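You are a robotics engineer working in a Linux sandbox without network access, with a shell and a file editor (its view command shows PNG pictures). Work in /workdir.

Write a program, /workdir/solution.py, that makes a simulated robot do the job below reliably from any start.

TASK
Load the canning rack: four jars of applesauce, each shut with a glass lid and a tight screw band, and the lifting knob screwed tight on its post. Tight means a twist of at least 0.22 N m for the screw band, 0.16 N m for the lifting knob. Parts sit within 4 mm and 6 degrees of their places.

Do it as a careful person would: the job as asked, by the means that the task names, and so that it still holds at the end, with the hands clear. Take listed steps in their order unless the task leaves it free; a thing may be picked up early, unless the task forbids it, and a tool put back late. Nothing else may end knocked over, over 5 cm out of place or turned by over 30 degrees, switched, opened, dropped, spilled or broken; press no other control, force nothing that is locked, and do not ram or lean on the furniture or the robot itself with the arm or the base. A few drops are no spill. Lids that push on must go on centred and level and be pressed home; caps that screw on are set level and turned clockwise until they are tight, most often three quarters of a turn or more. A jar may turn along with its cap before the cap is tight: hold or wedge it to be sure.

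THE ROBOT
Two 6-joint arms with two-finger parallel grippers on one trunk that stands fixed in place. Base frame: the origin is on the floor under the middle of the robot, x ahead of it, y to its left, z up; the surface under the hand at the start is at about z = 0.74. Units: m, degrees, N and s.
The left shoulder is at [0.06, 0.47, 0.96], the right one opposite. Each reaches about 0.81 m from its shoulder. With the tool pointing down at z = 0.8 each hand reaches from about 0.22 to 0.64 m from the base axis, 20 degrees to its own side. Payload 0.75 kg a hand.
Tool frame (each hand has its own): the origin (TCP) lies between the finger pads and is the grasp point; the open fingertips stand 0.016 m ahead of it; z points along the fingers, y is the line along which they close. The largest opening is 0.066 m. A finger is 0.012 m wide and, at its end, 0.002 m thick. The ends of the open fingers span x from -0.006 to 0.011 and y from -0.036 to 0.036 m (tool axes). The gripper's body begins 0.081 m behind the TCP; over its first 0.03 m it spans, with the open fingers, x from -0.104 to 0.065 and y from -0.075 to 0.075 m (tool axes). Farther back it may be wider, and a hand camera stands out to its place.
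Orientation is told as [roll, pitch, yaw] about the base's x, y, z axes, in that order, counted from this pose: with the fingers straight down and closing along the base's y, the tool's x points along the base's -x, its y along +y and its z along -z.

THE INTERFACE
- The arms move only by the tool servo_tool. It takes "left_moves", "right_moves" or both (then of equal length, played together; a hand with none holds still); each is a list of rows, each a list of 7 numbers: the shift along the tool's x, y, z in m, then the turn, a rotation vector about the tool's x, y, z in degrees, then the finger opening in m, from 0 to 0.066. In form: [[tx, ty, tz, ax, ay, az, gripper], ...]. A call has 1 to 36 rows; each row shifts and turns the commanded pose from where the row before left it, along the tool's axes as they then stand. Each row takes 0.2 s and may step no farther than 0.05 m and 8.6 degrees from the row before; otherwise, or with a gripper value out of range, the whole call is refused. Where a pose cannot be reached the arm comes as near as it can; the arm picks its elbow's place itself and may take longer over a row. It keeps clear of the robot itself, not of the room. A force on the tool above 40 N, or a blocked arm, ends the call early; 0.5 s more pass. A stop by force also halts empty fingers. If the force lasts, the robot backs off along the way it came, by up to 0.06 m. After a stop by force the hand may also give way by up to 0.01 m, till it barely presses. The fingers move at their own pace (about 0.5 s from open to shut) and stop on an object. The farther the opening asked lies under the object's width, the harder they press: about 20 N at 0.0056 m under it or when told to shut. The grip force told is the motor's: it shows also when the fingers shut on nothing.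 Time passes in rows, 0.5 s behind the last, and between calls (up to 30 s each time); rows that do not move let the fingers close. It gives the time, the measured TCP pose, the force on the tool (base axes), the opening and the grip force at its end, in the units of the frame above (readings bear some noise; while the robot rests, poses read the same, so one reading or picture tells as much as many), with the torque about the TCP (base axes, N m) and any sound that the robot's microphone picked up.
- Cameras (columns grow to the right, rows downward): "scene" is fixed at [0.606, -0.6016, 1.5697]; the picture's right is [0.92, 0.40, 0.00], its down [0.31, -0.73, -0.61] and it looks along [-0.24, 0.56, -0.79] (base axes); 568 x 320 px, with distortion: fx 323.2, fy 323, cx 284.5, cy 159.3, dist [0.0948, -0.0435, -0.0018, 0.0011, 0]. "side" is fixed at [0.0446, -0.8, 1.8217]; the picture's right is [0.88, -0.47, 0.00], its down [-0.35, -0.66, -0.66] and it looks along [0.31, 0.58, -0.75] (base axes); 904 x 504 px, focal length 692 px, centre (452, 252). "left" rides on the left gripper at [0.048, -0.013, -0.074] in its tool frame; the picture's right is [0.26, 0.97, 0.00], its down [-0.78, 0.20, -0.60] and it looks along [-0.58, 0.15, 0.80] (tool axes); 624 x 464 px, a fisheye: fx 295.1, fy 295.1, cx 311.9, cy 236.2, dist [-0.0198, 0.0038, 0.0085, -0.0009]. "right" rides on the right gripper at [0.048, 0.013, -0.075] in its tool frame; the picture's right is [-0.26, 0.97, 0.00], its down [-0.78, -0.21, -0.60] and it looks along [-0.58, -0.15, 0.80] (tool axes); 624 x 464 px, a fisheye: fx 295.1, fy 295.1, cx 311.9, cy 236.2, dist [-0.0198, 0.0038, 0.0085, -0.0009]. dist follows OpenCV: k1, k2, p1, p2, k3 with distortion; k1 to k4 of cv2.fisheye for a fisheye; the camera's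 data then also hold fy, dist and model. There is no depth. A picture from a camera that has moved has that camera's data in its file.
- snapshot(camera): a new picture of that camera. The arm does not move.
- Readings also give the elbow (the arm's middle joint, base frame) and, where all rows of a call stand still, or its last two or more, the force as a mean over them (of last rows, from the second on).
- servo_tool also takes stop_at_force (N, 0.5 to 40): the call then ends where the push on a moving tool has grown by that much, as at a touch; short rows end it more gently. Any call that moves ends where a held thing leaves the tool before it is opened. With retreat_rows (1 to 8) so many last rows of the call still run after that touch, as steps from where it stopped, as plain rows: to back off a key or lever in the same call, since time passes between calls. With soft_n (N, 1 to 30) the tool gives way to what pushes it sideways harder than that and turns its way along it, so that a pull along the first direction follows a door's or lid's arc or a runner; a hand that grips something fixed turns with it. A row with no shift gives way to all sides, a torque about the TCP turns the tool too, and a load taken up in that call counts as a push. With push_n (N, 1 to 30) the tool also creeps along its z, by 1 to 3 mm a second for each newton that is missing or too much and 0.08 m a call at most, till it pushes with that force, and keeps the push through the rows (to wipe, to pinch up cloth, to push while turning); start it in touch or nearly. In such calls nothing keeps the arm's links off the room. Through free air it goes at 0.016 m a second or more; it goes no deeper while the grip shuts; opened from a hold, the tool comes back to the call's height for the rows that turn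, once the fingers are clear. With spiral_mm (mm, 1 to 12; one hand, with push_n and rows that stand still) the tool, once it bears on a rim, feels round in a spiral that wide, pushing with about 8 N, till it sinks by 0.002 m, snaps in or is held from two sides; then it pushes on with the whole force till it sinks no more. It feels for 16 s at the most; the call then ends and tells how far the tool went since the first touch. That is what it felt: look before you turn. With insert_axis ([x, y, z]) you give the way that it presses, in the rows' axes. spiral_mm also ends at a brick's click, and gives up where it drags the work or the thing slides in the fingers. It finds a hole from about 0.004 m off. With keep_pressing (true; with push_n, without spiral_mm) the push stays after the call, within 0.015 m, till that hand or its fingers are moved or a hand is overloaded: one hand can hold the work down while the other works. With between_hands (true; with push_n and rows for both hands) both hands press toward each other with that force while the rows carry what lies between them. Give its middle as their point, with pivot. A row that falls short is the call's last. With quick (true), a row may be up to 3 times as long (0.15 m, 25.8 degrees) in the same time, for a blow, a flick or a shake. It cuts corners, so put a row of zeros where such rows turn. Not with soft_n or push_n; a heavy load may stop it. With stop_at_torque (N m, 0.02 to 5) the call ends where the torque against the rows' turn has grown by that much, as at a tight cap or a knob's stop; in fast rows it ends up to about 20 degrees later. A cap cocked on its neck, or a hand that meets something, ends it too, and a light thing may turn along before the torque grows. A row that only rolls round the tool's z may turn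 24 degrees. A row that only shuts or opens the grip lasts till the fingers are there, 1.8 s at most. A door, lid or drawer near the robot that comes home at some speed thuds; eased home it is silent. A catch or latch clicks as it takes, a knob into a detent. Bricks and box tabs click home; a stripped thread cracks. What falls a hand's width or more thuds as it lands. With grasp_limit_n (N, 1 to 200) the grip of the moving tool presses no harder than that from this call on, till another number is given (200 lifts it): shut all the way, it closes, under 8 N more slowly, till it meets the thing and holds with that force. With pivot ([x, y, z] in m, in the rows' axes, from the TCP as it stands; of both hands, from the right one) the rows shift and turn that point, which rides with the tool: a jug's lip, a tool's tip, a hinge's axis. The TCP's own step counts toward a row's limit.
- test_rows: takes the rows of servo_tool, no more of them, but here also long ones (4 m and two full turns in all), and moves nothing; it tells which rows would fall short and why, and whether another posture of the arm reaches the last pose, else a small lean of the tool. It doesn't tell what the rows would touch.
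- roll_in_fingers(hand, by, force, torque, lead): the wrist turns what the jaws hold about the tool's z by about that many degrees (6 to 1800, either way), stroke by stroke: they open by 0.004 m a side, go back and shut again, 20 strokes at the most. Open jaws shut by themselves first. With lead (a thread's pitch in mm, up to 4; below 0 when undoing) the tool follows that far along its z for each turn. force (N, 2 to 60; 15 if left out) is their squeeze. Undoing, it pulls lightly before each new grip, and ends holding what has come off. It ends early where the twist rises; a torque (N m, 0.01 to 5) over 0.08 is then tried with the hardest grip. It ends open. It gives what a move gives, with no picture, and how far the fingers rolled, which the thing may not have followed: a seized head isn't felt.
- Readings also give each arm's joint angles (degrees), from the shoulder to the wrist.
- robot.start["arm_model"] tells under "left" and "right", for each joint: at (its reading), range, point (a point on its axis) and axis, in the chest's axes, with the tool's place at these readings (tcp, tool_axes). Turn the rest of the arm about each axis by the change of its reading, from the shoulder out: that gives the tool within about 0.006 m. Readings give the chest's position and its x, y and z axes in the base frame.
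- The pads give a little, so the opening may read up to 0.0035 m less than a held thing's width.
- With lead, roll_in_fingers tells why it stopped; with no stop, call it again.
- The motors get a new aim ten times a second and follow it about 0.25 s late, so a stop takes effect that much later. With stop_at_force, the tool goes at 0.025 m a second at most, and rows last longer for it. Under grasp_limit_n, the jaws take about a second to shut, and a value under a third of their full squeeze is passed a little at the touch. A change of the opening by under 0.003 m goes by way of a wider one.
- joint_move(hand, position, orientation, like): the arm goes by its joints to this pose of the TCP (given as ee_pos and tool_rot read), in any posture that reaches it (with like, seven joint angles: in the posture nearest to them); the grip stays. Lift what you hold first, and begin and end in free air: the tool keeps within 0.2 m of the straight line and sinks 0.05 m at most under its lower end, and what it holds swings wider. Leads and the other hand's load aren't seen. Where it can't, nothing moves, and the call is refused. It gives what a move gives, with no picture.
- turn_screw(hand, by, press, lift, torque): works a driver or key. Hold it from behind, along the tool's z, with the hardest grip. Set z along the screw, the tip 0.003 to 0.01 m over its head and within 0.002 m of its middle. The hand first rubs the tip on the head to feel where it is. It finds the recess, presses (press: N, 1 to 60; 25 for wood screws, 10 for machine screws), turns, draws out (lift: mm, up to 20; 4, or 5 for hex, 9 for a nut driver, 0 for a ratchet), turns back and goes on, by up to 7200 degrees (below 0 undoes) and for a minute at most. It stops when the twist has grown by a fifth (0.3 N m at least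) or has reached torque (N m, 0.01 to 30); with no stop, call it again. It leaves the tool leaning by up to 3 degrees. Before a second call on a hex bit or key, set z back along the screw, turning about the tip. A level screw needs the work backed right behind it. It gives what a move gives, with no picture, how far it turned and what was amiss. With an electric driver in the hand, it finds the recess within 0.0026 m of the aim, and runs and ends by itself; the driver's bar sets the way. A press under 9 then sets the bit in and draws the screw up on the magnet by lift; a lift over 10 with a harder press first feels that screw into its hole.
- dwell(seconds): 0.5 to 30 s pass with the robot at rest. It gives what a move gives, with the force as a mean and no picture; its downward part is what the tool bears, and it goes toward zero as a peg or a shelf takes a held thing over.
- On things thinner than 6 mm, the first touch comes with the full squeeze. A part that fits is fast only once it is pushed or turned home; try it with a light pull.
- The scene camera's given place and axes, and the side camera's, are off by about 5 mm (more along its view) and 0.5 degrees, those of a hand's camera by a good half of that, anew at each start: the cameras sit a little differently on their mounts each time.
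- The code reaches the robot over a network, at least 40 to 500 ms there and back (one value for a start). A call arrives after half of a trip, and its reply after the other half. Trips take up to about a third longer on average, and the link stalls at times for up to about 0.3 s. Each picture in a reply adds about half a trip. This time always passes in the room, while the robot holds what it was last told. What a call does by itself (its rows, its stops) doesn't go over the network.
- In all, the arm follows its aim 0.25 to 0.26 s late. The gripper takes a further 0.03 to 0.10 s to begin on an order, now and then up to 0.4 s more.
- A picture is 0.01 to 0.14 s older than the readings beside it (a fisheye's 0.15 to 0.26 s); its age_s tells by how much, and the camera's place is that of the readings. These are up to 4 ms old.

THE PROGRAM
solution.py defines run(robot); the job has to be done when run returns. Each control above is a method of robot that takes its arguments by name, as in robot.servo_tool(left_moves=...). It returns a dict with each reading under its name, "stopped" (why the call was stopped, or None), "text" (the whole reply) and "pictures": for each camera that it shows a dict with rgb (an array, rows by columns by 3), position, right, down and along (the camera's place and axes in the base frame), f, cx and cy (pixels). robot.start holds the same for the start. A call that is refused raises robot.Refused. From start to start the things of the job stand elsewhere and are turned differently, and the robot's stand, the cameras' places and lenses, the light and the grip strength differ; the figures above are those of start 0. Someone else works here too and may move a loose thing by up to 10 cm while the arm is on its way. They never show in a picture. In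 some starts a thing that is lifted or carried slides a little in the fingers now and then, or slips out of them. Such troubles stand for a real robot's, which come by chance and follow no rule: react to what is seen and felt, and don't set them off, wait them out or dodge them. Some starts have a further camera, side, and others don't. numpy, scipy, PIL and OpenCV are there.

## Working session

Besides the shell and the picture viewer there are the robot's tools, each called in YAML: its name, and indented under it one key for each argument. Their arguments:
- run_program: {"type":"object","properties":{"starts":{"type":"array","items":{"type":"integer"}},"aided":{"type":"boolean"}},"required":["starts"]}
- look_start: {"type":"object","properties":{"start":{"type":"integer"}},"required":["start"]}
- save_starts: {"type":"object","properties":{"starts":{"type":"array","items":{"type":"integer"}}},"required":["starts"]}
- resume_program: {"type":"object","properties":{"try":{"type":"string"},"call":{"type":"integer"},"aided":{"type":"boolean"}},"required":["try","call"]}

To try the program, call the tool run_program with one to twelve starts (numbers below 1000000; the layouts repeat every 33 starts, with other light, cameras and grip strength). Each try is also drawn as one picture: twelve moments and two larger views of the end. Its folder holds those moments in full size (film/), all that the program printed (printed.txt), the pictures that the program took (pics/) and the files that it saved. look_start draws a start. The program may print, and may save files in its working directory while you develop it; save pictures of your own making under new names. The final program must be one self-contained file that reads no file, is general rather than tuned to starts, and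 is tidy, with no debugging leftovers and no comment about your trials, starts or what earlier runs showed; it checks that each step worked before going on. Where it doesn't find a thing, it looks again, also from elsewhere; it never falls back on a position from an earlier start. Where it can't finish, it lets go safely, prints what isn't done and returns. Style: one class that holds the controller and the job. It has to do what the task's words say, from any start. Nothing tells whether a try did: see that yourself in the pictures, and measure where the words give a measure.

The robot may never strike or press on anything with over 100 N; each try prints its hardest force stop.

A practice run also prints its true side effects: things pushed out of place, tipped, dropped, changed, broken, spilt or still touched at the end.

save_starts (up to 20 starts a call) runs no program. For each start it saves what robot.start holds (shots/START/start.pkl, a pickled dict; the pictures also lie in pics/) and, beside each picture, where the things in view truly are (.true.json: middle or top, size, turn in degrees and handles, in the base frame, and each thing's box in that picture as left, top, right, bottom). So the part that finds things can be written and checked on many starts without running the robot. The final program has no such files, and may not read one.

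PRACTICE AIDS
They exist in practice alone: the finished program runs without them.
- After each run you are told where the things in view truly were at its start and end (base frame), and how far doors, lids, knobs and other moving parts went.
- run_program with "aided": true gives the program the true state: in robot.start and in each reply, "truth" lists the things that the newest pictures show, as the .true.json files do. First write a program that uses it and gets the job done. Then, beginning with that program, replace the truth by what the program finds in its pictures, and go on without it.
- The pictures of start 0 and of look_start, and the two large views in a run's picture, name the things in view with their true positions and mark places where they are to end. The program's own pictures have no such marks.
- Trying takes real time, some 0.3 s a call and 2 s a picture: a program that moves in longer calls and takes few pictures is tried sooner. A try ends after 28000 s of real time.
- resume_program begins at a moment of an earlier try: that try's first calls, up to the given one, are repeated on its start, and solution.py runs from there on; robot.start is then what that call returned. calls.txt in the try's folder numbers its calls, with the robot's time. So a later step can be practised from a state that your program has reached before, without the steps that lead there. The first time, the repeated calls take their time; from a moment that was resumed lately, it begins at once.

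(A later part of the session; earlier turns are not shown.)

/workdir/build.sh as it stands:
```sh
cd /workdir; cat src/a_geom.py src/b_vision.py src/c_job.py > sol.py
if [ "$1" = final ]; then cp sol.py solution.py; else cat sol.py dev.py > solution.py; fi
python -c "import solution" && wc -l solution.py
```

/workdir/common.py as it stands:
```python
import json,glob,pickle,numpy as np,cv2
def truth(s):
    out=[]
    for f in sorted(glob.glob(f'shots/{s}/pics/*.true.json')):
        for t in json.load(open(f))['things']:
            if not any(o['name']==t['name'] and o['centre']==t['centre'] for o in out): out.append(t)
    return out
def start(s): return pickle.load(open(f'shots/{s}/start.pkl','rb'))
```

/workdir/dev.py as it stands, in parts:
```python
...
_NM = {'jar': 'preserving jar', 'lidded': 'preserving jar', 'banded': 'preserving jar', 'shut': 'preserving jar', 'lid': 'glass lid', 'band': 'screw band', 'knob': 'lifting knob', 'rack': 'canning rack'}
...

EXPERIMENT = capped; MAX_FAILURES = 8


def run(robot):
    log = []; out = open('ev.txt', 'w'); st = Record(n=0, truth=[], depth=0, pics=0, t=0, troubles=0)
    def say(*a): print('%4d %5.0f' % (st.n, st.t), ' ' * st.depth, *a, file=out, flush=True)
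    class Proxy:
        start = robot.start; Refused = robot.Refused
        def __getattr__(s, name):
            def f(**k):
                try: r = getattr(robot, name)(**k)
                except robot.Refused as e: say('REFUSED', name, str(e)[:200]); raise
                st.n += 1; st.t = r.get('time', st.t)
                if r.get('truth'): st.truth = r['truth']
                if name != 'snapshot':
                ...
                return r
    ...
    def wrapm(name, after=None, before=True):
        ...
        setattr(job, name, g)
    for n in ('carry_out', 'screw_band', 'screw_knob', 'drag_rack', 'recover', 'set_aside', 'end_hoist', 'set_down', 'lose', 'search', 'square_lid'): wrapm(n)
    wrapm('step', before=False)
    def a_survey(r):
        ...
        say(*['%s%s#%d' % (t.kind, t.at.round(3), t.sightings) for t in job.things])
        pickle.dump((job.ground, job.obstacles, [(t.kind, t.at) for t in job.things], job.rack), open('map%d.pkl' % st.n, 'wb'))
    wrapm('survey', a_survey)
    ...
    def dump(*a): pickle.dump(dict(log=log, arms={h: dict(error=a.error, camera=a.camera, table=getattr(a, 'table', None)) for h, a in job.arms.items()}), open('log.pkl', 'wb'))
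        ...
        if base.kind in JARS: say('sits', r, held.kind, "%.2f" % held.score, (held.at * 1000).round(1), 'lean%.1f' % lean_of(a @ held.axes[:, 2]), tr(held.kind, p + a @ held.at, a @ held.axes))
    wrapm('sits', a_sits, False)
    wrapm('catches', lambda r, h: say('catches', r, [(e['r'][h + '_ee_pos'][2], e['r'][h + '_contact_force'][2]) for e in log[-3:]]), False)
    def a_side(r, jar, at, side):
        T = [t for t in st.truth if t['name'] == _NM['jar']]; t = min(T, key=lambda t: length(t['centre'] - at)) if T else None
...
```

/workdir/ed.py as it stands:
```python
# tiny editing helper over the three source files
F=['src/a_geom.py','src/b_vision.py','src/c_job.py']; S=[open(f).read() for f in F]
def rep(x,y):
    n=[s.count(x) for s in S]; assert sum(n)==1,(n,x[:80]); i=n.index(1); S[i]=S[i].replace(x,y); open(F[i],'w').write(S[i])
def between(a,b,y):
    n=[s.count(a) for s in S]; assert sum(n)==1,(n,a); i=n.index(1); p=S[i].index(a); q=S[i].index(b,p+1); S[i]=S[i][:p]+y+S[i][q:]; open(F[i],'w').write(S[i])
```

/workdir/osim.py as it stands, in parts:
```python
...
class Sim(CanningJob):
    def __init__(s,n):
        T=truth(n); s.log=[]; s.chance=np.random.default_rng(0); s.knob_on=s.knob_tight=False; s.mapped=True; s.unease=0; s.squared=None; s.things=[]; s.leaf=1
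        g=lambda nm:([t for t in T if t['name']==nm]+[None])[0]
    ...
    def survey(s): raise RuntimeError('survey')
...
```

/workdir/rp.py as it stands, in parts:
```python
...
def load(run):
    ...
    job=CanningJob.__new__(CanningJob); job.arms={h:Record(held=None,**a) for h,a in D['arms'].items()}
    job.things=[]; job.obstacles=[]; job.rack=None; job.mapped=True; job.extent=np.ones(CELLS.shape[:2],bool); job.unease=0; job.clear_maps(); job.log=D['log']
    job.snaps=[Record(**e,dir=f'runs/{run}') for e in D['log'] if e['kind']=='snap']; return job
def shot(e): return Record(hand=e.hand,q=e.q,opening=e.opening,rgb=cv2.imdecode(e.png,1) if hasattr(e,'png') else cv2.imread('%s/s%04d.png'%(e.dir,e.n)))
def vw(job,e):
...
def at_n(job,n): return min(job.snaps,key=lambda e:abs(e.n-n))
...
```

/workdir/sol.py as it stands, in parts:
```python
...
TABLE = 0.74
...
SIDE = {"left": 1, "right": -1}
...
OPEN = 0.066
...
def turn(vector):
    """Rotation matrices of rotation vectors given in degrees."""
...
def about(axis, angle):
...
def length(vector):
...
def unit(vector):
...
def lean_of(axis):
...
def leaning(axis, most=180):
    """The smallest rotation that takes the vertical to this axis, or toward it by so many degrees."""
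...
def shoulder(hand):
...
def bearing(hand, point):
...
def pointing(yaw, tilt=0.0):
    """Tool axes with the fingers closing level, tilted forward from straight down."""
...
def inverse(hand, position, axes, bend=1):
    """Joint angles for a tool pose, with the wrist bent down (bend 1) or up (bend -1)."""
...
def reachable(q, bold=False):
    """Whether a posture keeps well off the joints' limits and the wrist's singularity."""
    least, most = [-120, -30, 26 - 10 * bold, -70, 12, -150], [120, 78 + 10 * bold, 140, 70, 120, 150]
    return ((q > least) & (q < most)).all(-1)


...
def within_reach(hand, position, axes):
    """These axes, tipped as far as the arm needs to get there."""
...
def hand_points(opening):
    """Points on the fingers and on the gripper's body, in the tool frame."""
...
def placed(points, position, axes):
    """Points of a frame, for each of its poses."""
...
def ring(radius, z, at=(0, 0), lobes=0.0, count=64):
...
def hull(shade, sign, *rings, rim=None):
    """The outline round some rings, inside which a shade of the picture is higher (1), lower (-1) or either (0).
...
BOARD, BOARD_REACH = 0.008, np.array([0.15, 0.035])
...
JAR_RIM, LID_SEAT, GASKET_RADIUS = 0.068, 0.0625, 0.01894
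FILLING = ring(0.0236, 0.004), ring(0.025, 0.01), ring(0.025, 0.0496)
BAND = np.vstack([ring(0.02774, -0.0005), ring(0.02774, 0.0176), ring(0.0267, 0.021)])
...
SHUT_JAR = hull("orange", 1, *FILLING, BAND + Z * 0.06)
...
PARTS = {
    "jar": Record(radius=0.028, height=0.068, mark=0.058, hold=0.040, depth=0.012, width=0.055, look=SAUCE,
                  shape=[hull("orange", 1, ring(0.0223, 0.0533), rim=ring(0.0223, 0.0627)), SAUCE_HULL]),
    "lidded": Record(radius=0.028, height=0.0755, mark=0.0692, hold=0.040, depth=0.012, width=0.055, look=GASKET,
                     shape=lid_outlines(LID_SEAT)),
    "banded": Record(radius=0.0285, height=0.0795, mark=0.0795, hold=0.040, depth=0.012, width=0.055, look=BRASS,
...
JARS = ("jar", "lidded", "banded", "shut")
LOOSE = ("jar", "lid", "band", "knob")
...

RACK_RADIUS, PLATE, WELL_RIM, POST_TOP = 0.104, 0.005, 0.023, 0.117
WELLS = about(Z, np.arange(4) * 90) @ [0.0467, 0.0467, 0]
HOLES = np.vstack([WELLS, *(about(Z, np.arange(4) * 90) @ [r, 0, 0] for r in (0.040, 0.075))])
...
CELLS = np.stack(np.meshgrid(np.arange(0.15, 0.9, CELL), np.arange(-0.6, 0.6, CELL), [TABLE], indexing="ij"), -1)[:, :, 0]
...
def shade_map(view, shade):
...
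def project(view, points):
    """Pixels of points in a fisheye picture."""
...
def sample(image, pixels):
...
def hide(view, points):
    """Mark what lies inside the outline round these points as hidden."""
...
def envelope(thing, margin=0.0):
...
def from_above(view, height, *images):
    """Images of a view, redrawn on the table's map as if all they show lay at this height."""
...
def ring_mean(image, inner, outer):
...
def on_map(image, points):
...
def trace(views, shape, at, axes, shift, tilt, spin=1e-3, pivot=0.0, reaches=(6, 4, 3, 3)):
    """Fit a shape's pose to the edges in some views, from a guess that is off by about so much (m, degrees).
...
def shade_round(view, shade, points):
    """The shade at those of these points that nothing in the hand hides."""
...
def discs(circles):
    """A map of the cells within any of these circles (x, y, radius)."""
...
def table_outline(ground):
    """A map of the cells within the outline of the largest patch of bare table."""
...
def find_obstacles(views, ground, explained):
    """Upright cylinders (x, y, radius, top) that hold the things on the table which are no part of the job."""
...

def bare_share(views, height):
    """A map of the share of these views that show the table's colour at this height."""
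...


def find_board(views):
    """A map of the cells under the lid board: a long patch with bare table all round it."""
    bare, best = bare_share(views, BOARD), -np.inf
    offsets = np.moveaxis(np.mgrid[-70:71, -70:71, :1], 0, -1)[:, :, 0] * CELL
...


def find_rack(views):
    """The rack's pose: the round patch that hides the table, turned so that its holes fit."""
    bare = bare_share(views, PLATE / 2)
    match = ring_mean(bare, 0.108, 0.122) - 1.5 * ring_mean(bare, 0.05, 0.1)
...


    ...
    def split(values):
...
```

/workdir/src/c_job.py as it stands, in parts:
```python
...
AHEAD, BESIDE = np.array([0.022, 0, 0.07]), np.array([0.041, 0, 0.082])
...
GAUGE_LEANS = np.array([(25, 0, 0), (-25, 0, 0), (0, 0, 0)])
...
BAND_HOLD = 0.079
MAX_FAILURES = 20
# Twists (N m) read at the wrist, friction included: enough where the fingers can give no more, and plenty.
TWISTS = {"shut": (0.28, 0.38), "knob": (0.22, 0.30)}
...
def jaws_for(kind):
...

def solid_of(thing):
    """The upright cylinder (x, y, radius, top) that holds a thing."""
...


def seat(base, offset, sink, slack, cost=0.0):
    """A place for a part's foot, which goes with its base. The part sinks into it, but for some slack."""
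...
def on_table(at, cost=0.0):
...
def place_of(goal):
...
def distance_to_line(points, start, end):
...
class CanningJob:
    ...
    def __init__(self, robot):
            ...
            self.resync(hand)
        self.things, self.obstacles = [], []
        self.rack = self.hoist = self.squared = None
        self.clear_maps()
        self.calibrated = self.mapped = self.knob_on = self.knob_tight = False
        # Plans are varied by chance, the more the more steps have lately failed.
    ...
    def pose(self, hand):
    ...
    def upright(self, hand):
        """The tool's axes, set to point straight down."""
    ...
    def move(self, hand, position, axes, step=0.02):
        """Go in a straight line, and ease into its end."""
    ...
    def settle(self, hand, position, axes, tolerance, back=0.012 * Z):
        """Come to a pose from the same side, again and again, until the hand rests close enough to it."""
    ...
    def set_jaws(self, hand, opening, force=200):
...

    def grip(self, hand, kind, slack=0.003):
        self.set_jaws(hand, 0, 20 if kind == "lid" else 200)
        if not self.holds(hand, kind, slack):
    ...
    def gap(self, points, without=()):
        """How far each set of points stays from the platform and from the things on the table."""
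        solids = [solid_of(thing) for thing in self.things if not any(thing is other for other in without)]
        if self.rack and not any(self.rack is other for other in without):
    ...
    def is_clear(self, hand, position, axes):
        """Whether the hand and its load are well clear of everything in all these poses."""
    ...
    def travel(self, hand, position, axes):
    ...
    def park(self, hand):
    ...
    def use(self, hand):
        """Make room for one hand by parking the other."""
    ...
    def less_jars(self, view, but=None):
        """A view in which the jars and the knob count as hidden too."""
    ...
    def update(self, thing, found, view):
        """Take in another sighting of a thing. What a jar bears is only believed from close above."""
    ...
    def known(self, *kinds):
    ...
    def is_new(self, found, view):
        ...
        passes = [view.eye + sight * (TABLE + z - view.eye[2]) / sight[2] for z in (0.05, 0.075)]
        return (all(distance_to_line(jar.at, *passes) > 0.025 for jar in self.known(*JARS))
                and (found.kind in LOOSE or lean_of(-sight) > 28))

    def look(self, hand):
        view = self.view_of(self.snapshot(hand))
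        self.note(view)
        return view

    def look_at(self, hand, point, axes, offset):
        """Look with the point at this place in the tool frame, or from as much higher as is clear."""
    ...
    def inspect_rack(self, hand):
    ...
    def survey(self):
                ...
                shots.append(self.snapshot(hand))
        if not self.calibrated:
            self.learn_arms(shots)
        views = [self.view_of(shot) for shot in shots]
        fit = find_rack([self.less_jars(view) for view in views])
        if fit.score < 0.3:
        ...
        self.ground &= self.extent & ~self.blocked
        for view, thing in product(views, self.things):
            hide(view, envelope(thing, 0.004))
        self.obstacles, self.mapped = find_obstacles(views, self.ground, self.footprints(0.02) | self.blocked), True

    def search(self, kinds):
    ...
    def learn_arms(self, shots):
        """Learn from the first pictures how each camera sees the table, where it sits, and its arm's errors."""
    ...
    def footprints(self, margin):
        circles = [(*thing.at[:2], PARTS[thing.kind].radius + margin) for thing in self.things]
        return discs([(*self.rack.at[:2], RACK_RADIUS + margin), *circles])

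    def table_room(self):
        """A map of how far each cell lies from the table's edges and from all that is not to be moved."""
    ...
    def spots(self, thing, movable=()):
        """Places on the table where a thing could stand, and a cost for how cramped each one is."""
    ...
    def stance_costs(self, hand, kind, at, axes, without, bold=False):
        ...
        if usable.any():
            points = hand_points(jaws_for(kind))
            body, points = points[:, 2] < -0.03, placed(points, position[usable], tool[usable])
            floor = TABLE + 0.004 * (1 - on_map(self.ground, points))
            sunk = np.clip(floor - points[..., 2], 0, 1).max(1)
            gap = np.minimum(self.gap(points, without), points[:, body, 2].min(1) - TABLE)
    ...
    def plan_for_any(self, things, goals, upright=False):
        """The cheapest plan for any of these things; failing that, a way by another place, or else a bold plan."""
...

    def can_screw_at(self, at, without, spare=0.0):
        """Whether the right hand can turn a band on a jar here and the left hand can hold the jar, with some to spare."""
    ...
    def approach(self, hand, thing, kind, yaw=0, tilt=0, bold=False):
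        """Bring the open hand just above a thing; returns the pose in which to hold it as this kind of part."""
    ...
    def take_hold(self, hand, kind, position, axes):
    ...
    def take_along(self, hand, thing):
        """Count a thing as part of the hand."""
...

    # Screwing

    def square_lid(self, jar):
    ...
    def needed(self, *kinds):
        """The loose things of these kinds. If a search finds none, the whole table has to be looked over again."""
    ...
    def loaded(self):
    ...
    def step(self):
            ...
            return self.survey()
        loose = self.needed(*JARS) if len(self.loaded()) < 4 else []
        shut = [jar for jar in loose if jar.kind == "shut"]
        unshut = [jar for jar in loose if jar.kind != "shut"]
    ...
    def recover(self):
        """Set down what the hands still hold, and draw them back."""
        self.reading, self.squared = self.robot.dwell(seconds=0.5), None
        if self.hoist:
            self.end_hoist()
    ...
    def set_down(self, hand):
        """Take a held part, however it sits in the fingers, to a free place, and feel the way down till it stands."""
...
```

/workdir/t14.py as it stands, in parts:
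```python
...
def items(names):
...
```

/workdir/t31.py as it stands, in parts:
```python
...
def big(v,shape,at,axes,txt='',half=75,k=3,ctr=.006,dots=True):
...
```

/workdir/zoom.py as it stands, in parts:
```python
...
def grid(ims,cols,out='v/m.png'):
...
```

View /workdir/v/m.png

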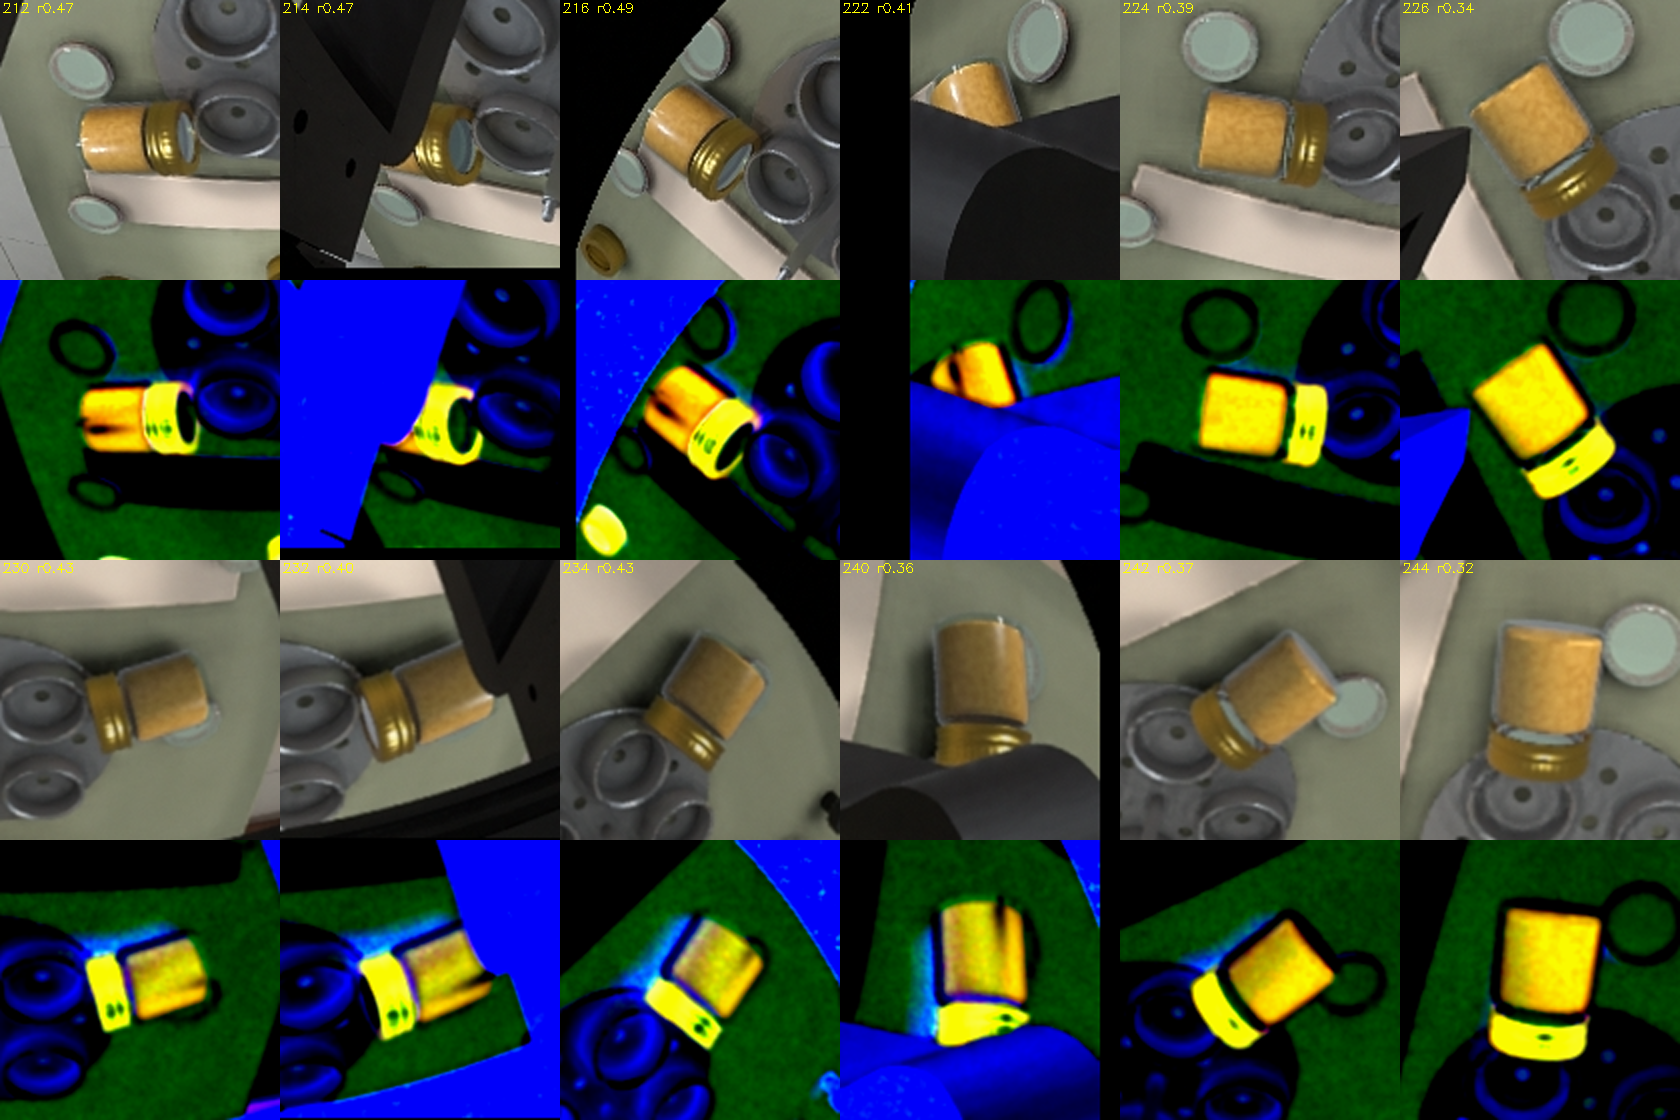

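```bash
cd /workdir && python - <<'E'
from rp import *
job=load('035_start163'); e=at_n(job,226)
for t in e.truth:
    if t['tilt']>30: print(t)
job=load('034_start150'); e=at_n(job,978)
for t in e.truth:
    if 'knob' in t['name']: print(t)
print([e.n for e in job.snaps if e.n>900])
E
grep -n "side effects\|dropped\|tipped" -r runs/035_start163/*.txt | head -5; ls runs/035_start163 | grep -v "^s0\|^s1\|^map"; df -h /workdir | tail -1
```

```text
{'name': 'glass lid', 'centre': [0.399, -0.01, 0.773], 'size': [0.048, 0.048, 0.013], 'yaw': 101.0, 'tilt': 85, 'foot_top_z': [0.742, 0.803]}
{'name': 'preserving jar', 'centre': [0.364, -0.018, 0.77], 'size': [0.056, 0.056, 0.068], 'yaw': 112.0, 'tilt': 85, 'foot_top_z': [0.73, 0.81]}
{'name': 'screw band', 'centre': [0.397, -0.01, 0.773], 'size': [0.057, 0.057, 0.021], 'yaw': 108.0, 'tilt': 85, 'foot_top_z': [0.732, 0.814]}
{'name': 'lifting knob', 'centre': [0.308, 0.003, 0.756], 'size': [0.036, 0.036, 0.034], 'yaw': 90.0, 'tilt': 69, 'foot_top_z': [0.728, 0.784]}
[901, 903, 905, 907, 909, 913, 915, 917, 919, 921, 923, 925, 927, 933, 935, 937, 939, 941, 943, 945, 947, 951, 953, 955, 957, 959, 961, 963, 965, 969, 972, 974, 976, 978, 984, 986, 988, 990, 992, 994, 996, 998, 1002, 1004, 1006, 1008, 1010, 1012, 1014, 1016, 1022, 1024, 1026, 1028, 1030, 1032, 1034, 1036, 1040, 1042, 1044, 1046, 1048, 1050, 1052, 1054, 1060, 1062, 1064, 1066, 1068, 1070, 1072, 1074, 1078, 1080, 1082, 1084, 1086, 1088, 1090, 1092, 1096, 1099, 1101, 1103, 1105]
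calls.txt
ev.txt
film
film.png
log.pkl
pics
printed.txt
solution.py
/dev/vda        252G  6.7G   75G   9% /
```

```bash
cd /workdir && cp -r src bak/src_ctx10 && python - <<'E'
from ed import *
rep('''
RACK_RADIUS, PLATE''','''# The outlines of the parts that can topple, as they show when these lie on their side.
FALLEN_SHAPES = {"shut": [hull("orange", 1, *FILLING), hull("orange", 1, BAND + Z * 0.06)],
                 "jar": [hull("orange", 1, *FILLING), hull("grey", 0, ring(0.0245, 0.058), ring(0.0245, JAR_RIM))],
                 "knob": [hull("dark", 1, ring(0.0114, 0.0023), ring(0.0172, 0.021), ring(0.0172, 0.0337))]}

RACK_RADIUS, PLATE''')
between('def bare_share(','def find_board(','''def shade_share(views, shade, height):
    """A map of the share of these views that show a shade at this height."""
    looks, shown = sum(np.array(from_above(view, height, view.clear, shade_map(view, shade) * view.clear))
                       for view in views)
    return (shown + 0.0005) / (looks + 0.001), looks


def trace_fallen(views, kind, middle):
    """The pose of a part that lies on its side with its middle near a point, whichever way it points."""
    half = PARTS[kind].height / 2
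    fits = [trace(views, FALLEN_SHAPES[kind], middle - half * axes[:, 2], axes, 0.008, 10, 15, half, (14, 9, 6, 4, 3, 3))
            for axes in about(Z, np.arange(0, 360, 30)) @ about(Y, 70 if kind == "knob" else 88)]
    fit = max(fits, key=lambda fit: fit.score * (lean_of(fit.axes[:, 2]) > 50))
    return Record(kind=kind, at=fit.at, axes=fit.axes, score=fit.score, sightings=2, gauged=False)


def find_fallen(views, kind, extent):
    """The best fit of a part on its side to the patches of its shade that no known thing explains."""
    radius = PARTS[kind].radius
    share, looks = shade_share(views, FALLEN_SHAPES[kind][0].shade, radius)
    share *= looks > 1.5
    match = (ring_mean(share, 0, 0.6 * radius) - ring_mean(share, 2 * radius, 2.5 * radius)) * extent
    peaks = match * (match == cv2.dilate(match, np.ones((21, 21))))
    fits = []
    for i in np.argsort(-peaks, None)[:3]:
        middle = CELLS.reshape(-1, 3)[i] + Z * radius
        near = [view for view in views if sample(view.clear, project(view, middle[None]))[0] > 0.99]
        if peaks.flat[i] > 0.3:
            fits.append(trace_fallen(sorted(near, key=lambda view: length(view.eye - middle))[:5], kind, middle))
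    return max(fits, key=lambda fit: fit.score, default=None)


''')
rep('bare_share(views, BOARD), -np.inf','shade_share(views, "bare", BOARD)[0], -np.inf')
rep('bare = bare_share(views, PLATE / 2)','bare = shade_share(views, "bare", PLATE / 2)[0]')
E
cat > t61.py <<'E'
from t31 import *
def views_of(job,n0):
    S=[e for e in job.snaps if e.n>=n0][:16]; V=[vw(job,e) for e in S]
    nxt=[e for e in job.snaps if e.n>S[-1].n]; 
    things=[Record(kind=k,at=a,axes=x) for k,a,x in (nxt[0] if nxt else S[-1]).things]
    for v,t in product(V,things): hide(v,envelope(t,.004))
    return V,S
if __name__=='__main__':
  ims=[]
  for a in sys.argv[1:]:
    run,n0=a.split(':'); job=load(run); V,S=views_of(job,int(n0))
    ext=pickle.load(open(sorted(glob.glob(f'runs/{run}/map*.pkl'))[0],'rb'))[0]; ext=table_outline(ext)
    T={t['name']:t for e in S for t in e.truth if t['tilt']>40}; print(a,[(k,t['centre'],t['tilt']) for k,t in T.items()])
    for kind in FALLEN_SHAPES:
        t=time.time(); f=find_fallen(V,kind,ext)
        if not f: print(kind,None); continue
        c=f.at+f.axes[:,2]*(.034 if kind!='knob' else .017); print(kind,'%.2f'%f.score,c,f.axes[:,2],'%.0f'%lean_of(f.axes[:,2]),'%.1fs'%(time.time()-t))
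        near=sorted([v for v in V if sample(v.clear,project(v,c[None]))[0]>.99],key=lambda v:length(v.eye-c))[:2]
        ims+=[big(v,FALLEN_SHAPES[kind],f.at,f.axes,'%s %.2f'%(kind,f.score),half=60,k=2,ctr=.03) for v in near]
  grid(ims,6)
E
python t61.py 035_start163:212 035_start163:725 034_start150:933 034_start150:984
```

```text
035_start163:212 [('glass lid', [0.399, -0.01, 0.773], 85), ('preserving jar', [0.364, -0.018, 0.77], 85), ('screw band', [0.397, -0.01, 0.773], 85)]
shut 0.60 [ 0.3615 -0.0161  0.7698] [ 0.9868  0.1596 -0.0267] 92 0.9s
jar 0.59 [ 0.3493 -0.0187  0.7691] [-0.9781 -0.2083  0.0001] 90 0.9s
knob 0.43 [ 0.4447 -0.5601  0.7545] [0.9458 0.0877 0.3127] 72 0.6s
035_start163:725 [('glass lid', [0.399, -0.01, 0.773], 85), ('preserving jar', [0.364, -0.018, 0.77], 85), ('screw band', [0.397, -0.01, 0.773], 85)]
shut 0.59 [ 0.3621 -0.0161  0.7696] [0.98   0.199  0.0031] 90 1.1s
jar 0.55 [ 0.3624 -0.0151  0.771 ] [0.9581 0.2663 0.1054] 84 1.2s
knob 0.44 [ 0.4484 -0.5616  0.7584] [-0.4264  0.87    0.2474] 76 0.9s
034_start150:933 [('lifting knob', [0.308, 0.003, 0.756], 69)]
shut 0.17 [ 0.7231 -0.0338  0.7718] [0.1799 0.959  0.2191] 77 0.9s
jar 0.18 [ 0.7325 -0.0107  0.7582] [ 0.5151 -0.846  -0.1376] 98 0.9s
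knob 0.59 [ 0.4368 -0.5748  0.7668] [-0.9518 -0.015   0.3064] 72 0.6s
034_start150:984 [('lifting knob', [0.308, 0.003, 0.756], 69)]
shut 0.21 [ 0.7291 -0.0143  0.7749] [-0.3743 -0.8866  0.2719] 74 0.8s
jar 0.20 [ 0.7221 -0.0285  0.7805] [-0.3734  0.9269  0.0387] 88 0.8s
knob 0.81 [0.3078 0.0017 0.7532] [0.7    0.5802 0.4165] 65 0.8s
```

View /workdir/v/m.png

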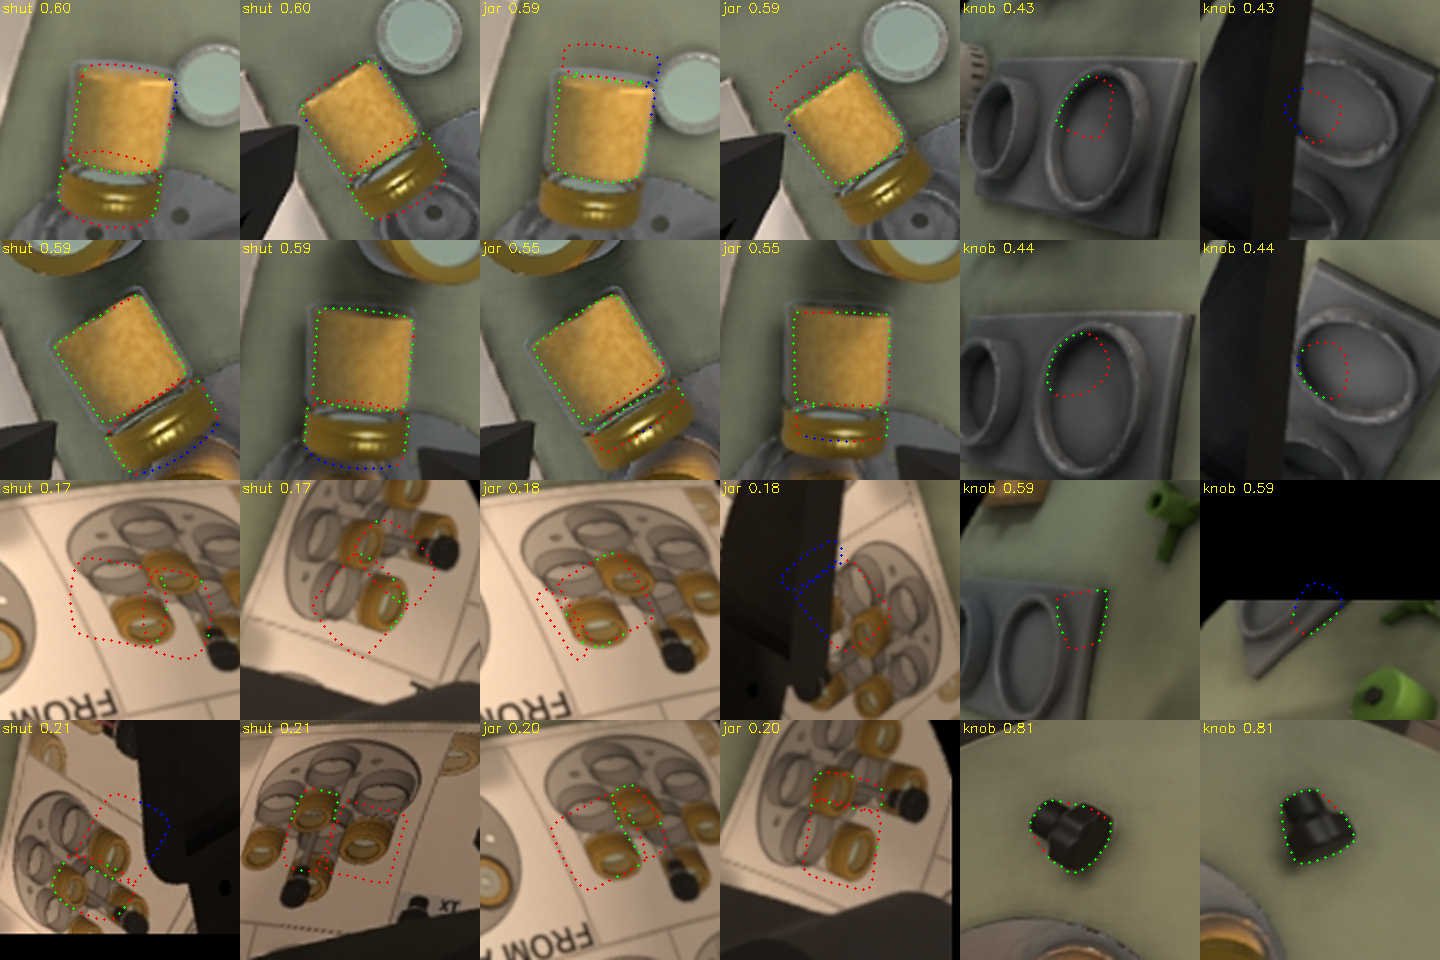

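```bash
cd /workdir && python - <<'E'
from ed import *
between('FALLEN_SHAPES = ','\nRACK_RADIUS, PLATE','''FALLEN_SHAPES = {"shut": [hull("orange", 1, *FILLING), SHUT_JAR],
                 "jar": [hull("orange", 1, *FILLING), hull("grey", 0, ring(0.0245, 0.058), ring(0.0245, JAR_RIM))],
                 "knob": [hull("dark", 1, ring(0.0114, 0.0023), ring(0.0172, 0.021), ring(0.0172, 0.0337))]}
''')
between('def trace_fallen(','def find_board(','''def trace_fallen(views, kind, middle):
    """The pose of a part with its middle near a point, if it lies on its side, whichever way it points."""
    half, shape = PARTS[kind].height / 2, FALLEN_SHAPES[kind]
    guesses = [np.eye(3), *about(Z, np.arange(0, 360, 30)) @ about(Y, 70 if kind == "knob" else 88)]
    fit = max((trace(views, shape, middle - half * axes[:, 2], axes, 0.008, 10, 15, half, (14, 9, 6, 4, 3, 3))
               for axes in guesses), key=lambda fit: fit.score)
    top = fit.at + np.outer([0.066, 0.070, 0.074], fit.axes[:, 2])
    if kind == "shut" and np.concatenate([[0], *(shade_round(view, "orange", top) for view in views)]).mean() < 0.55:
        return trace_fallen(views, "jar", middle)
    if lean_of(fit.axes[:, 2]) > 45 and fit.score > (0.68 if kind == "knob" else 0.4):
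        return Record(kind=kind, at=fit.at, axes=fit.axes, score=fit.score)


def find_fallen(views, kind, extent):
    """A jar or a knob that lies on its side, among the patches of its shade."""
    radius = PARTS[kind].radius
    share, looks = shade_share(views, FALLEN_SHAPES[kind][0].shade, radius)
    share *= looks > 1.5
    match = (ring_mean(share, 0, 0.6 * radius) - ring_mean(share, 2 * radius, 2.5 * radius)) * extent
    peaks = match * (match == cv2.dilate(match, np.ones((21, 21))))
    for i in np.argsort(-peaks, None)[:4]:
        middle = CELLS.reshape(-1, 3)[i] + Z * radius
        near = [view for view in views if sample(view.clear, project(view, middle[None]))[0] > 0.99]
        near = sorted(near, key=lambda view: length(view.eye - middle))[:5]
        found = peaks.flat[i] > 0.3 and len(near) > 1 and trace_fallen(near, kind, middle)
        if found:
            return found


''')
E
sed -i "s/for kind in FALLEN_SHAPES:/for kind in ('shut','knob'):/; s/FALLEN_SHAPES\[kind\],f.at/FALLEN_SHAPES[f.kind],f.at/; s/for k,a,x in (nxt\[0\] if nxt else S\[-1\]).things\]/for k,a,x in (nxt[0] if nxt else S[-1]).things if k!='knob']/; s/print(kind,'%.2f'/print(f.kind,'%.2f'/" t61.py; python t61.py 035_start163:212 035_start163:725 035_start163:848 034_start150:933 034_start150:984 034_start150:1022 034_start150:1060
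```

```text
035_start163:212 [('glass lid', [0.399, -0.01, 0.773], 85), ('preserving jar', [0.364, -0.018, 0.77], 85), ('screw band', [0.397, -0.01, 0.773], 85)]
shut 0.65 [ 0.3627 -0.0162  0.7695] [0.9809 0.193  0.0232] 89 0.4s
knob None
035_start163:725 [('glass lid', [0.399, -0.01, 0.773], 85), ('preserving jar', [0.364, -0.018, 0.77], 85), ('screw band', [0.397, -0.01, 0.773], 85)]
shut 0.61 [ 0.362  -0.0165  0.769 ] [0.9748 0.1823 0.1287] 83 0.4s
knob None
035_start163:848 [('glass lid', [0.398, -0.01, 0.773], 85), ('preserving jar', [0.364, -0.018, 0.77], 85), ('screw band', [0.397, -0.01, 0.773], 85)]
shut 0.69 [ 0.3621 -0.0166  0.7707] [0.9732 0.2078 0.0982] 84 0.5s
knob None
034_start150:933 [('lifting knob', [0.308, 0.003, 0.756], 69)]
shut None
knob 0.79 [0.3077 0.0017 0.7541] [0.7068 0.6089 0.36  ] 69 0.2s
034_start150:984 [('lifting knob', [0.308, 0.003, 0.756], 69)]
shut None
knob 0.81 [0.3078 0.0017 0.7532] [0.7    0.5802 0.4165] 65 0.2s
034_start150:1022 [('lifting knob', [0.308, 0.003, 0.756], 69)]
shut None
knob 0.85 [0.3076 0.0015 0.7531] [0.6861 0.6348 0.3554] 69 0.2s
034_start150:1060 [('lifting knob', [0.308, 0.003, 0.756], 69)]
shut None
knob 0.86 [0.3073 0.0016 0.7537] [0.708  0.6179 0.342 ] 70 0.2s
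```

```bash
cd /workdir && python - <<'E'
from ed import *
rep("[120, 78 + 10 * bold, 140, 70, 120, 150]","[120, 78 + 10 * bold, 140, 70, 120, 150 + 18 * bold]")
rep('''MAX_FAILURES = 20
''','''# How far above its foot a fallen thing is pinched, and the light grip (N) in which a jar then swings upright.
HINGES, HINGE_GRIP = {"shut": 0.071, "jar": 0.046, "knob": 0.027}, 6
MAX_FAILURES = 20
''')
between('def solid_of(','def seat(','''def middle_of(thing):
    return thing.at + thing.axes[:, 2] * PARTS[thing.kind].height / 2


def solid_of(thing):
    """The upright cylinder (x, y, radius, top) that holds a thing."""
    points, middle = envelope(thing), middle_of(thing)[:2]
    return *middle, length(points[:, :2] - middle).max(), points[:, 2].max()


''')
rep('self.things, self.obstacles = [], []','self.things, self.fallen, self.obstacles = [], [], []')
rep('''        solids = [solid_of(thing) for thing in self.things if not any(thing is other for other in without)]''',
'''        solids = [solid_of(thing) for thing in self.things + self.fallen if not any(thing is other for other in without)]''')
rep('''    def grip(self, hand, kind, slack=0.003):
        self.set_jaws(hand, 0, 20 if kind == "lid" else 200)''','''    def grip(self, hand, kind, slack=0.003):
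        self.set_jaws(hand, 0, 20 if kind == "lid" else 200)''')
rep('''        return (all(distance_to_line(jar.at, *passes) > 0.025 for jar in self.known(*JARS))
                and (found.kind in LOOSE or lean_of(-sight) > 28))
''','''        return (all(distance_to_line(jar.at, *passes) > 0.025 for jar in self.known(*JARS))
                and (found.kind in LOOSE or lean_of(-sight) > 28) and not self.is_fallen(found))

    def is_fallen(self, found):
        """Whether a sighting is only a piece of a thing that lies on its side."""
        return any(distance_to_line(found.at, thing.at, 2 * middle_of(thing) - thing.at) < PARTS[thing.kind].radius
                   for thing in self.fallen)
''')
rep('''        if not self.calibrated:
            self.learn_arms(shots)
''','''        if not self.calibrated:
            self.learn_arms(shots)
        self.fallen = []
''')
rep('''        for view, thing in product(views, self.things):
            hide(view, envelope(thing, 0.004))
        self.obstacles, self.mapped = find_obstacles(views, self.ground, self.footprints(0.02) | self.blocked), True
''','''        self.note_fallen(views)
        for view, thing in product(views, self.things + self.fallen):
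            hide(view, envelope(thing, 0.004))
        self.obstacles, self.mapped = find_obstacles(views, self.ground, self.footprints(0.02) | self.blocked), True

    def note_fallen(self, views):
        """Look for a jar or a knob that has toppled, once one of them has gone astray."""
        jars = self.known(*JARS)
        free = self.extent & ~discs(solid_of(thing) for thing in jars + self.known("band"))
        views = [self.less_jars(view, *self.known("knob")[:1]) for view in views]
        wanted = ["shut"] * (len(jars) < 4) + ["knob"] * (not self.knob_on)
        self.fallen = list(filter(None, (find_fallen(views, kind, free) for kind in wanted if self.astray)))
        self.things = [thing for thing in self.things if not self.is_fallen(thing)]
''')
rep('self.calibrated = self.mapped = self.knob_on = self.knob_tight = False','self.calibrated = self.mapped = self.astray = self.knob_on = self.knob_tight = False')
rep('''        self.reading, self.squared = self.robot.dwell(seconds=0.5), None
''','''        self.reading, self.squared, self.astray = self.robot.dwell(seconds=0.5), None, True
''')
rep('''        circles = [(*thing.at[:2], PARTS[thing.kind].radius + margin) for thing in self.things]
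''','''        circles = [(x, y, radius + margin) for x, y, radius, _ in map(solid_of, self.things + self.fallen)]
''')
rep('''            floor = TABLE + 0.004 * (1 - on_map(self.ground, points))
''','''            floor = TABLE + np.maximum(0.004 * (1 - on_map(self.ground, points)), BOARD * on_map(board, points))
''')
rep('''            points = hand_points(jaws_for(kind))
            body, points''','''            points, board = hand_points(jaws_for(kind)), cv2.dilate(np.uint8(self.blocked), np.ones((3, 3)))
            body, points''')
rep('''    def can_screw_at(self''','''    def plan_lift(self, thing):
        """The hand and the pose for pinching a fallen thing across its top end, with the camera over its foot, if any."""
        yaws, tilts = (np.ravel(grid) for grid in np.meshgrid(np.arange(0, 360, 5), np.arange(35, 131, 5)))
        tools = thing.axes @ pointing(yaws, tilts)
        positions = thing.at + HINGES[thing.kind] * thing.axes[:, 2] - tools @ [0.004, 0, 0.005]
        points = placed(hand_points(jaws_for(thing.kind)), positions, tools)
        gaps = np.minimum(self.gap(points, [thing]), 3 * (points[..., 2].min(1) - TABLE))
        costs = np.clip((0.014 - gaps) / 0.005, 0, 9) ** 2 + (tools[:, 2, 1] / 0.15) ** 2
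        costs += abs(tilts - (45 if thing.kind == "knob" else 90)) / 10 + self.chance.uniform(0, self.unease, len(costs))
        best = None
        for hand in SIDE:
            low, high = inverse(hand, positions, tools), inverse(hand, positions + Z * 0.07, tools)
            usable = reachable(low, True) & reachable(high, True) & (gaps > 0) & (abs(tools[:, 2, 1]) < 0.5)
            total = np.where(usable, costs + np.clip((45 - high[:, 2]) / 10, 0, 9) ** 2, np.inf)
            if total.min() < (best.cost if best else np.inf):
                best = Record(hand=hand, cost=total.min(), position=positions[total.argmin()], axes=tools[total.argmin()])
        return best

    def can_screw_at(self''')
rep('''    # Screwing
''','''    def stand_up(self, thing, hand):
        """Lift a fallen thing by its top end, a jar so lightly that it swings upright, and set it down on its foot."""
        self.use(hand)
        self.set_jaws(hand, OPEN)
        middle, self.mapped = middle_of(thing), False
        views = [self.look_at(hand, middle, pointing(bearing(hand, middle)) @ turn(lean), AHEAD + Z * 0.06)
                 for lean in GAUGE_LEANS]
        fit = trace_fallen(views, thing.kind, middle)
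        vars(thing).update(vars(fit or thing))
        plan = fit and self.plan_lift(thing)
        if not plan:
            raise RuntimeError(f"the fallen {thing.kind} cannot be taken")
        hand, position, axes = plan.hand, plan.position, plan.axes
        up = unit(Z - axes[:, 1] * axes[2, 1])
        self.use(hand)
        self.set_jaws(hand, jaws_for(thing.kind))
        self.travel(hand, position + 0.06 * up, axes)
        self.settle(hand, position + 0.045 * up, axes, 0.001, 0.012 * up)
        self.move(hand, position + 0.008 * up, axes, 0.005)
        self.take_hold(hand, thing.kind, position, axes)
        self.take_along(hand, thing)
        self.fallen, self.mapped = [other for other in self.fallen if other is not thing], True
        if thing.kind in JARS:
            self.swing_upright(hand, position + Z * 0.07, leaning(up).T @ axes)
        self.set_down(hand)

    def swing_upright(self, hand, position, axes):
        """Raise a lying jar in a light grip, then grip it hard and see how it hangs."""
        held = self.arms[hand].held
        self.set_jaws(hand, 0, HINGE_GRIP)
        self.move(hand, position, within_reach(hand, position, axes), 0.004)
        self.grip(hand, held.kind)
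        hinge = held.at + HINGES[held.kind] * held.axes[:, 2]
        held.axes = about(Y, 25) @ self.pose(hand)[1].T @ leaning(axes @ held.axes[:, 2], 0)
        held.at = hinge - HINGES[held.kind] * held.axes[:, 2]
        self.look(hand)

    # Screwing
''')
rep("about(Y, 25) @ self.pose(hand)[1].T @ leaning(axes @ held.axes[:, 2], 0)","about(Y, 25) @ self.pose(hand)[1].T")
rep('''        loose = self.needed(*JARS) if len(self.loaded()) < 4 else []
''','''        for thing in self.fallen:
            plan = self.plan_lift(thing)
            if plan:
                return self.stand_up(thing, plan.hand)
        loose = self.needed(*JARS) if len(self.loaded()) < 4 else []
''')
E
python - <<'E'
exec(''.join(open(f'/workdir/src/{n}.py').read() for n in('a_geom','b_vision','c_job')))
T=pointing(0,0); H=about(Y,25)@T.T; print('axis in tool',H[:,2],'foot dir',-H[:,2], 'row tilt',np.degrees(np.arcsin(-H[0,2])))
print(pointing(0,25).T[:,2])
E
```

```text
axis in tool [-0.42261826  0.         -0.90630779] foot dir [ 0.42261826 -0.          0.90630779] row tilt 25.0
[-0.42261826  0.         -0.90630779]
```

```bash
cd /workdir && python - <<'E'
from ed import *
rep("about(Y, 25) @ self.pose(hand)[1].T","pointing(0, 25 - np.degrees(np.arcsin(self.pose(hand)[1][2, 0]))).T")
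s=open('dev.py').read()
s=s.replace('''EXPERIMENT = capped; MAX_FAILURES = 8
''','''def topple(job, say):
    seed = int(job.reading['left_ee_pos'][0] * 1e4) + int(job.reading['right_contact_force'][0] * 10 + 50); rng = np.random.default_rng(seed)
    globals()['HINGE_GRIP'] = [3, 4.5, 6, 8][seed % 4]; say('HINGE', HINGE_GRIP)
    def knock(things):
        cells, costs = job.spots(things[0]); room = np.minimum(on_map(job.table_room(), cells), job.gap(cells[:, None], []))
        near = np.minimum(*[length((cells - shoulder(h))[:, :2]) for h in SIDE])
        score = -np.minimum(room, .05) * 100 + rng.uniform(0, 1, len(cells)) + 30 * np.clip(near - .58, 0, 1) + 30 * np.clip(.36 - cells[:, 0], 0, 1) + 30 * np.clip(abs(cells[:, 1]) - .25, 0, 1)
        plan = job.plan_for_any(things, [on_table(cells[i], score[i] + 9) for i in np.argsort(score)[:25]]); hand, t = plan.hand, plan.thing
        job.take_hold(hand, t.kind, *job.approach(hand, t, t.kind, plan.take, plan.tilt)); job.take_along(hand, t); held = job.arms[hand].held; at = place_of(plan.goal)
        for h, psi, tilt in product(np.arange(.04, .14, .01), rng.permutation(np.arange(-150, 151, 15)), rng.permutation([plan.tilt + 60, plan.tilt - 60])):
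            axes = pointing(bearing(hand, at) + psi, tilt); p = at + Z * h - axes @ middle_of(held); q = inverse(hand, p, axes)
            if 18 < q[4] < 115 and abs(q[3]) < 100 and abs(q[5]) < 160 and q[2] > 25 and q[1] < 80 and job.is_clear(hand, p, axes): break
        say('KNOCK', t.kind, hand, at, h, psi, tilt)
        job.travel(hand, p, axes); job.arms[hand].held = None; job.set_jaws(hand, OPEN); job.robot.dwell(seconds=2); job.park(hand); job.mapped = False; job.astray = True
    def until(f):
        job.missing = lambda: [] if f() else ['x']; job.run()
    ok = lambda: job.mapped and not job.fallen
    job.survey()
    for kinds in (['jar'], ['knob'], ['shut']):
        if kinds == ['shut']: until(lambda: job.known('shut'))
        try: knock(job.known(*kinds))
        except Exception: say('KNOCK FAILED', traceback.format_exc()); job.recover(); continue
        until(ok)
        if kinds != ['knob']: job.inspect_rack('right')


EXPERIMENT = topple; MAX_FAILURES = 2
''')
s=s.replace("'search', 'square_lid')","'search', 'square_lid', 'stand_up', 'swing_upright')")
s=s.replace("""        pickle.dump((job.ground""","""        say('fallen', [(t.kind, middle_of(t), t.axes[:, 2].round(2), round(t.score, 2)) for t in job.fallen], 'TRUE', [(t['name'], t['centre'], t['tilt']) for t in st.seen.values()])
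        st.seen.clear()
        pickle.dump((job.ground""")
s=s.replace("if r.get('truth'): st.truth = r['truth']","if r.get('truth'): st.truth = r['truth']; st.seen.update({t['name']: t for t in st.truth if t['tilt'] > 40 and t['name'] in _NM.values()})")
s=s.replace("t=0, troubles=0)","t=0, troubles=0, seen={})")
s=s.replace("    wrapm('sits', a_sits, False)\n","    wrapm('sits', a_sits, False)\n    wrapm('plan_lift', lambda r, t: say('lift', middle_of(t), t.axes[:, 2].round(2), '%.2f' % t.score, r and (r.hand, round(r.cost, 1), r.axes[:, 2].round(2), inverse(r.hand, r.position, r.axes).round())), False)\n")
open('dev.py','w').write(s)
s=open('rp.py').read(); s=s.replace("job.things=[]; job.obstacles=[];","job.things=[]; job.fallen=[]; job.astray=True; job.obstacles=[];"); open('rp.py','w').write(s)
s=open('osim.py').read(); s=s.replace("s.things=[]; s.leaf=1","s.things=[]; s.fallen=[]; s.leaf=1"); open('osim.py','w').write(s)
E
sh build.sh; cat > t62.py <<'E'
from rp import *
def resurvey(run,n0):
    job=load(run); E=[e for e in job.snaps if e.n>=n0][:16]; S=[shot(e) for e in E]; it=iter(S)
    job.pose=lambda h:(np.array([0,0.08 if h=='left' else -.2,1]),0); job.use=job.travel=lambda *a:0; job.snapshot=lambda h:next(it)
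    job.things=[Record(kind=k,at=a,axes=x,sightings=2,range=.2,view=None,gauged=False) for k,a,x in E[0].things]
    job.rack=Record(kind='rack',at=E[0].rack[0],axes=E[0].rack[1])
    job.calibrated=True; job.chance=np.random.default_rng(0); job.knob_on=job.knob_tight=False; job.survey(); return job
if __name__=='__main__':
  for a in sys.argv[1:]:
    run,n0=a.split(':'); job=resurvey(run,int(n0)); print(a,[t.kind for t in job.things])
    for t in job.fallen:
        r=job.plan_lift(t); print(t.kind,middle_of(t),t.axes[:,2],t.score,r and (r.hand,r.cost,r.axes[:,2],inverse(r.hand,r.position,r.axes).round()))
E
python t62.py 035_start163:212 034_start150:933 034_start150:984; python osim.py | grep -c FAIL
```

```text
2018 solution.py
035_start163:212 ['lid', 'lid', 'jar', 'jar', 'band', 'knob', 'jar', 'lid', 'band', 'band']
shut [ 0.3685 -0.0154  0.7694] [0.9799 0.1951 0.0422] 0.6381347948900729 ('right', np.float64(7.044988569309375), array([-0.0004,  0.2129, -0.9771]), array([51., 62., 54., 10., 55., 34.]))
034_start150:933 ['shut', 'shut', 'shut', 'shut']
knob [0.3077 0.0017 0.7541] [0.7068 0.6089 0.36  ] 0.7890625 ('left', np.float64(4.75357647209672), array([ 0.2978,  0.2055, -0.9322]), array([ -69.,   64.,   54.,   22.,   68., -119.]))
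034_start150:984 ['shut', 'shut', 'shut', 'shut']
knob [0.3078 0.0017 0.7532] [0.7    0.5802 0.4165] 0.8062015503875969 ('left', np.float64(4.358444083579925), array([ 0.2803,  0.1874, -0.9414]), array([ -68.,   64.,   55.,   21.,   67., -117.]))
1
```

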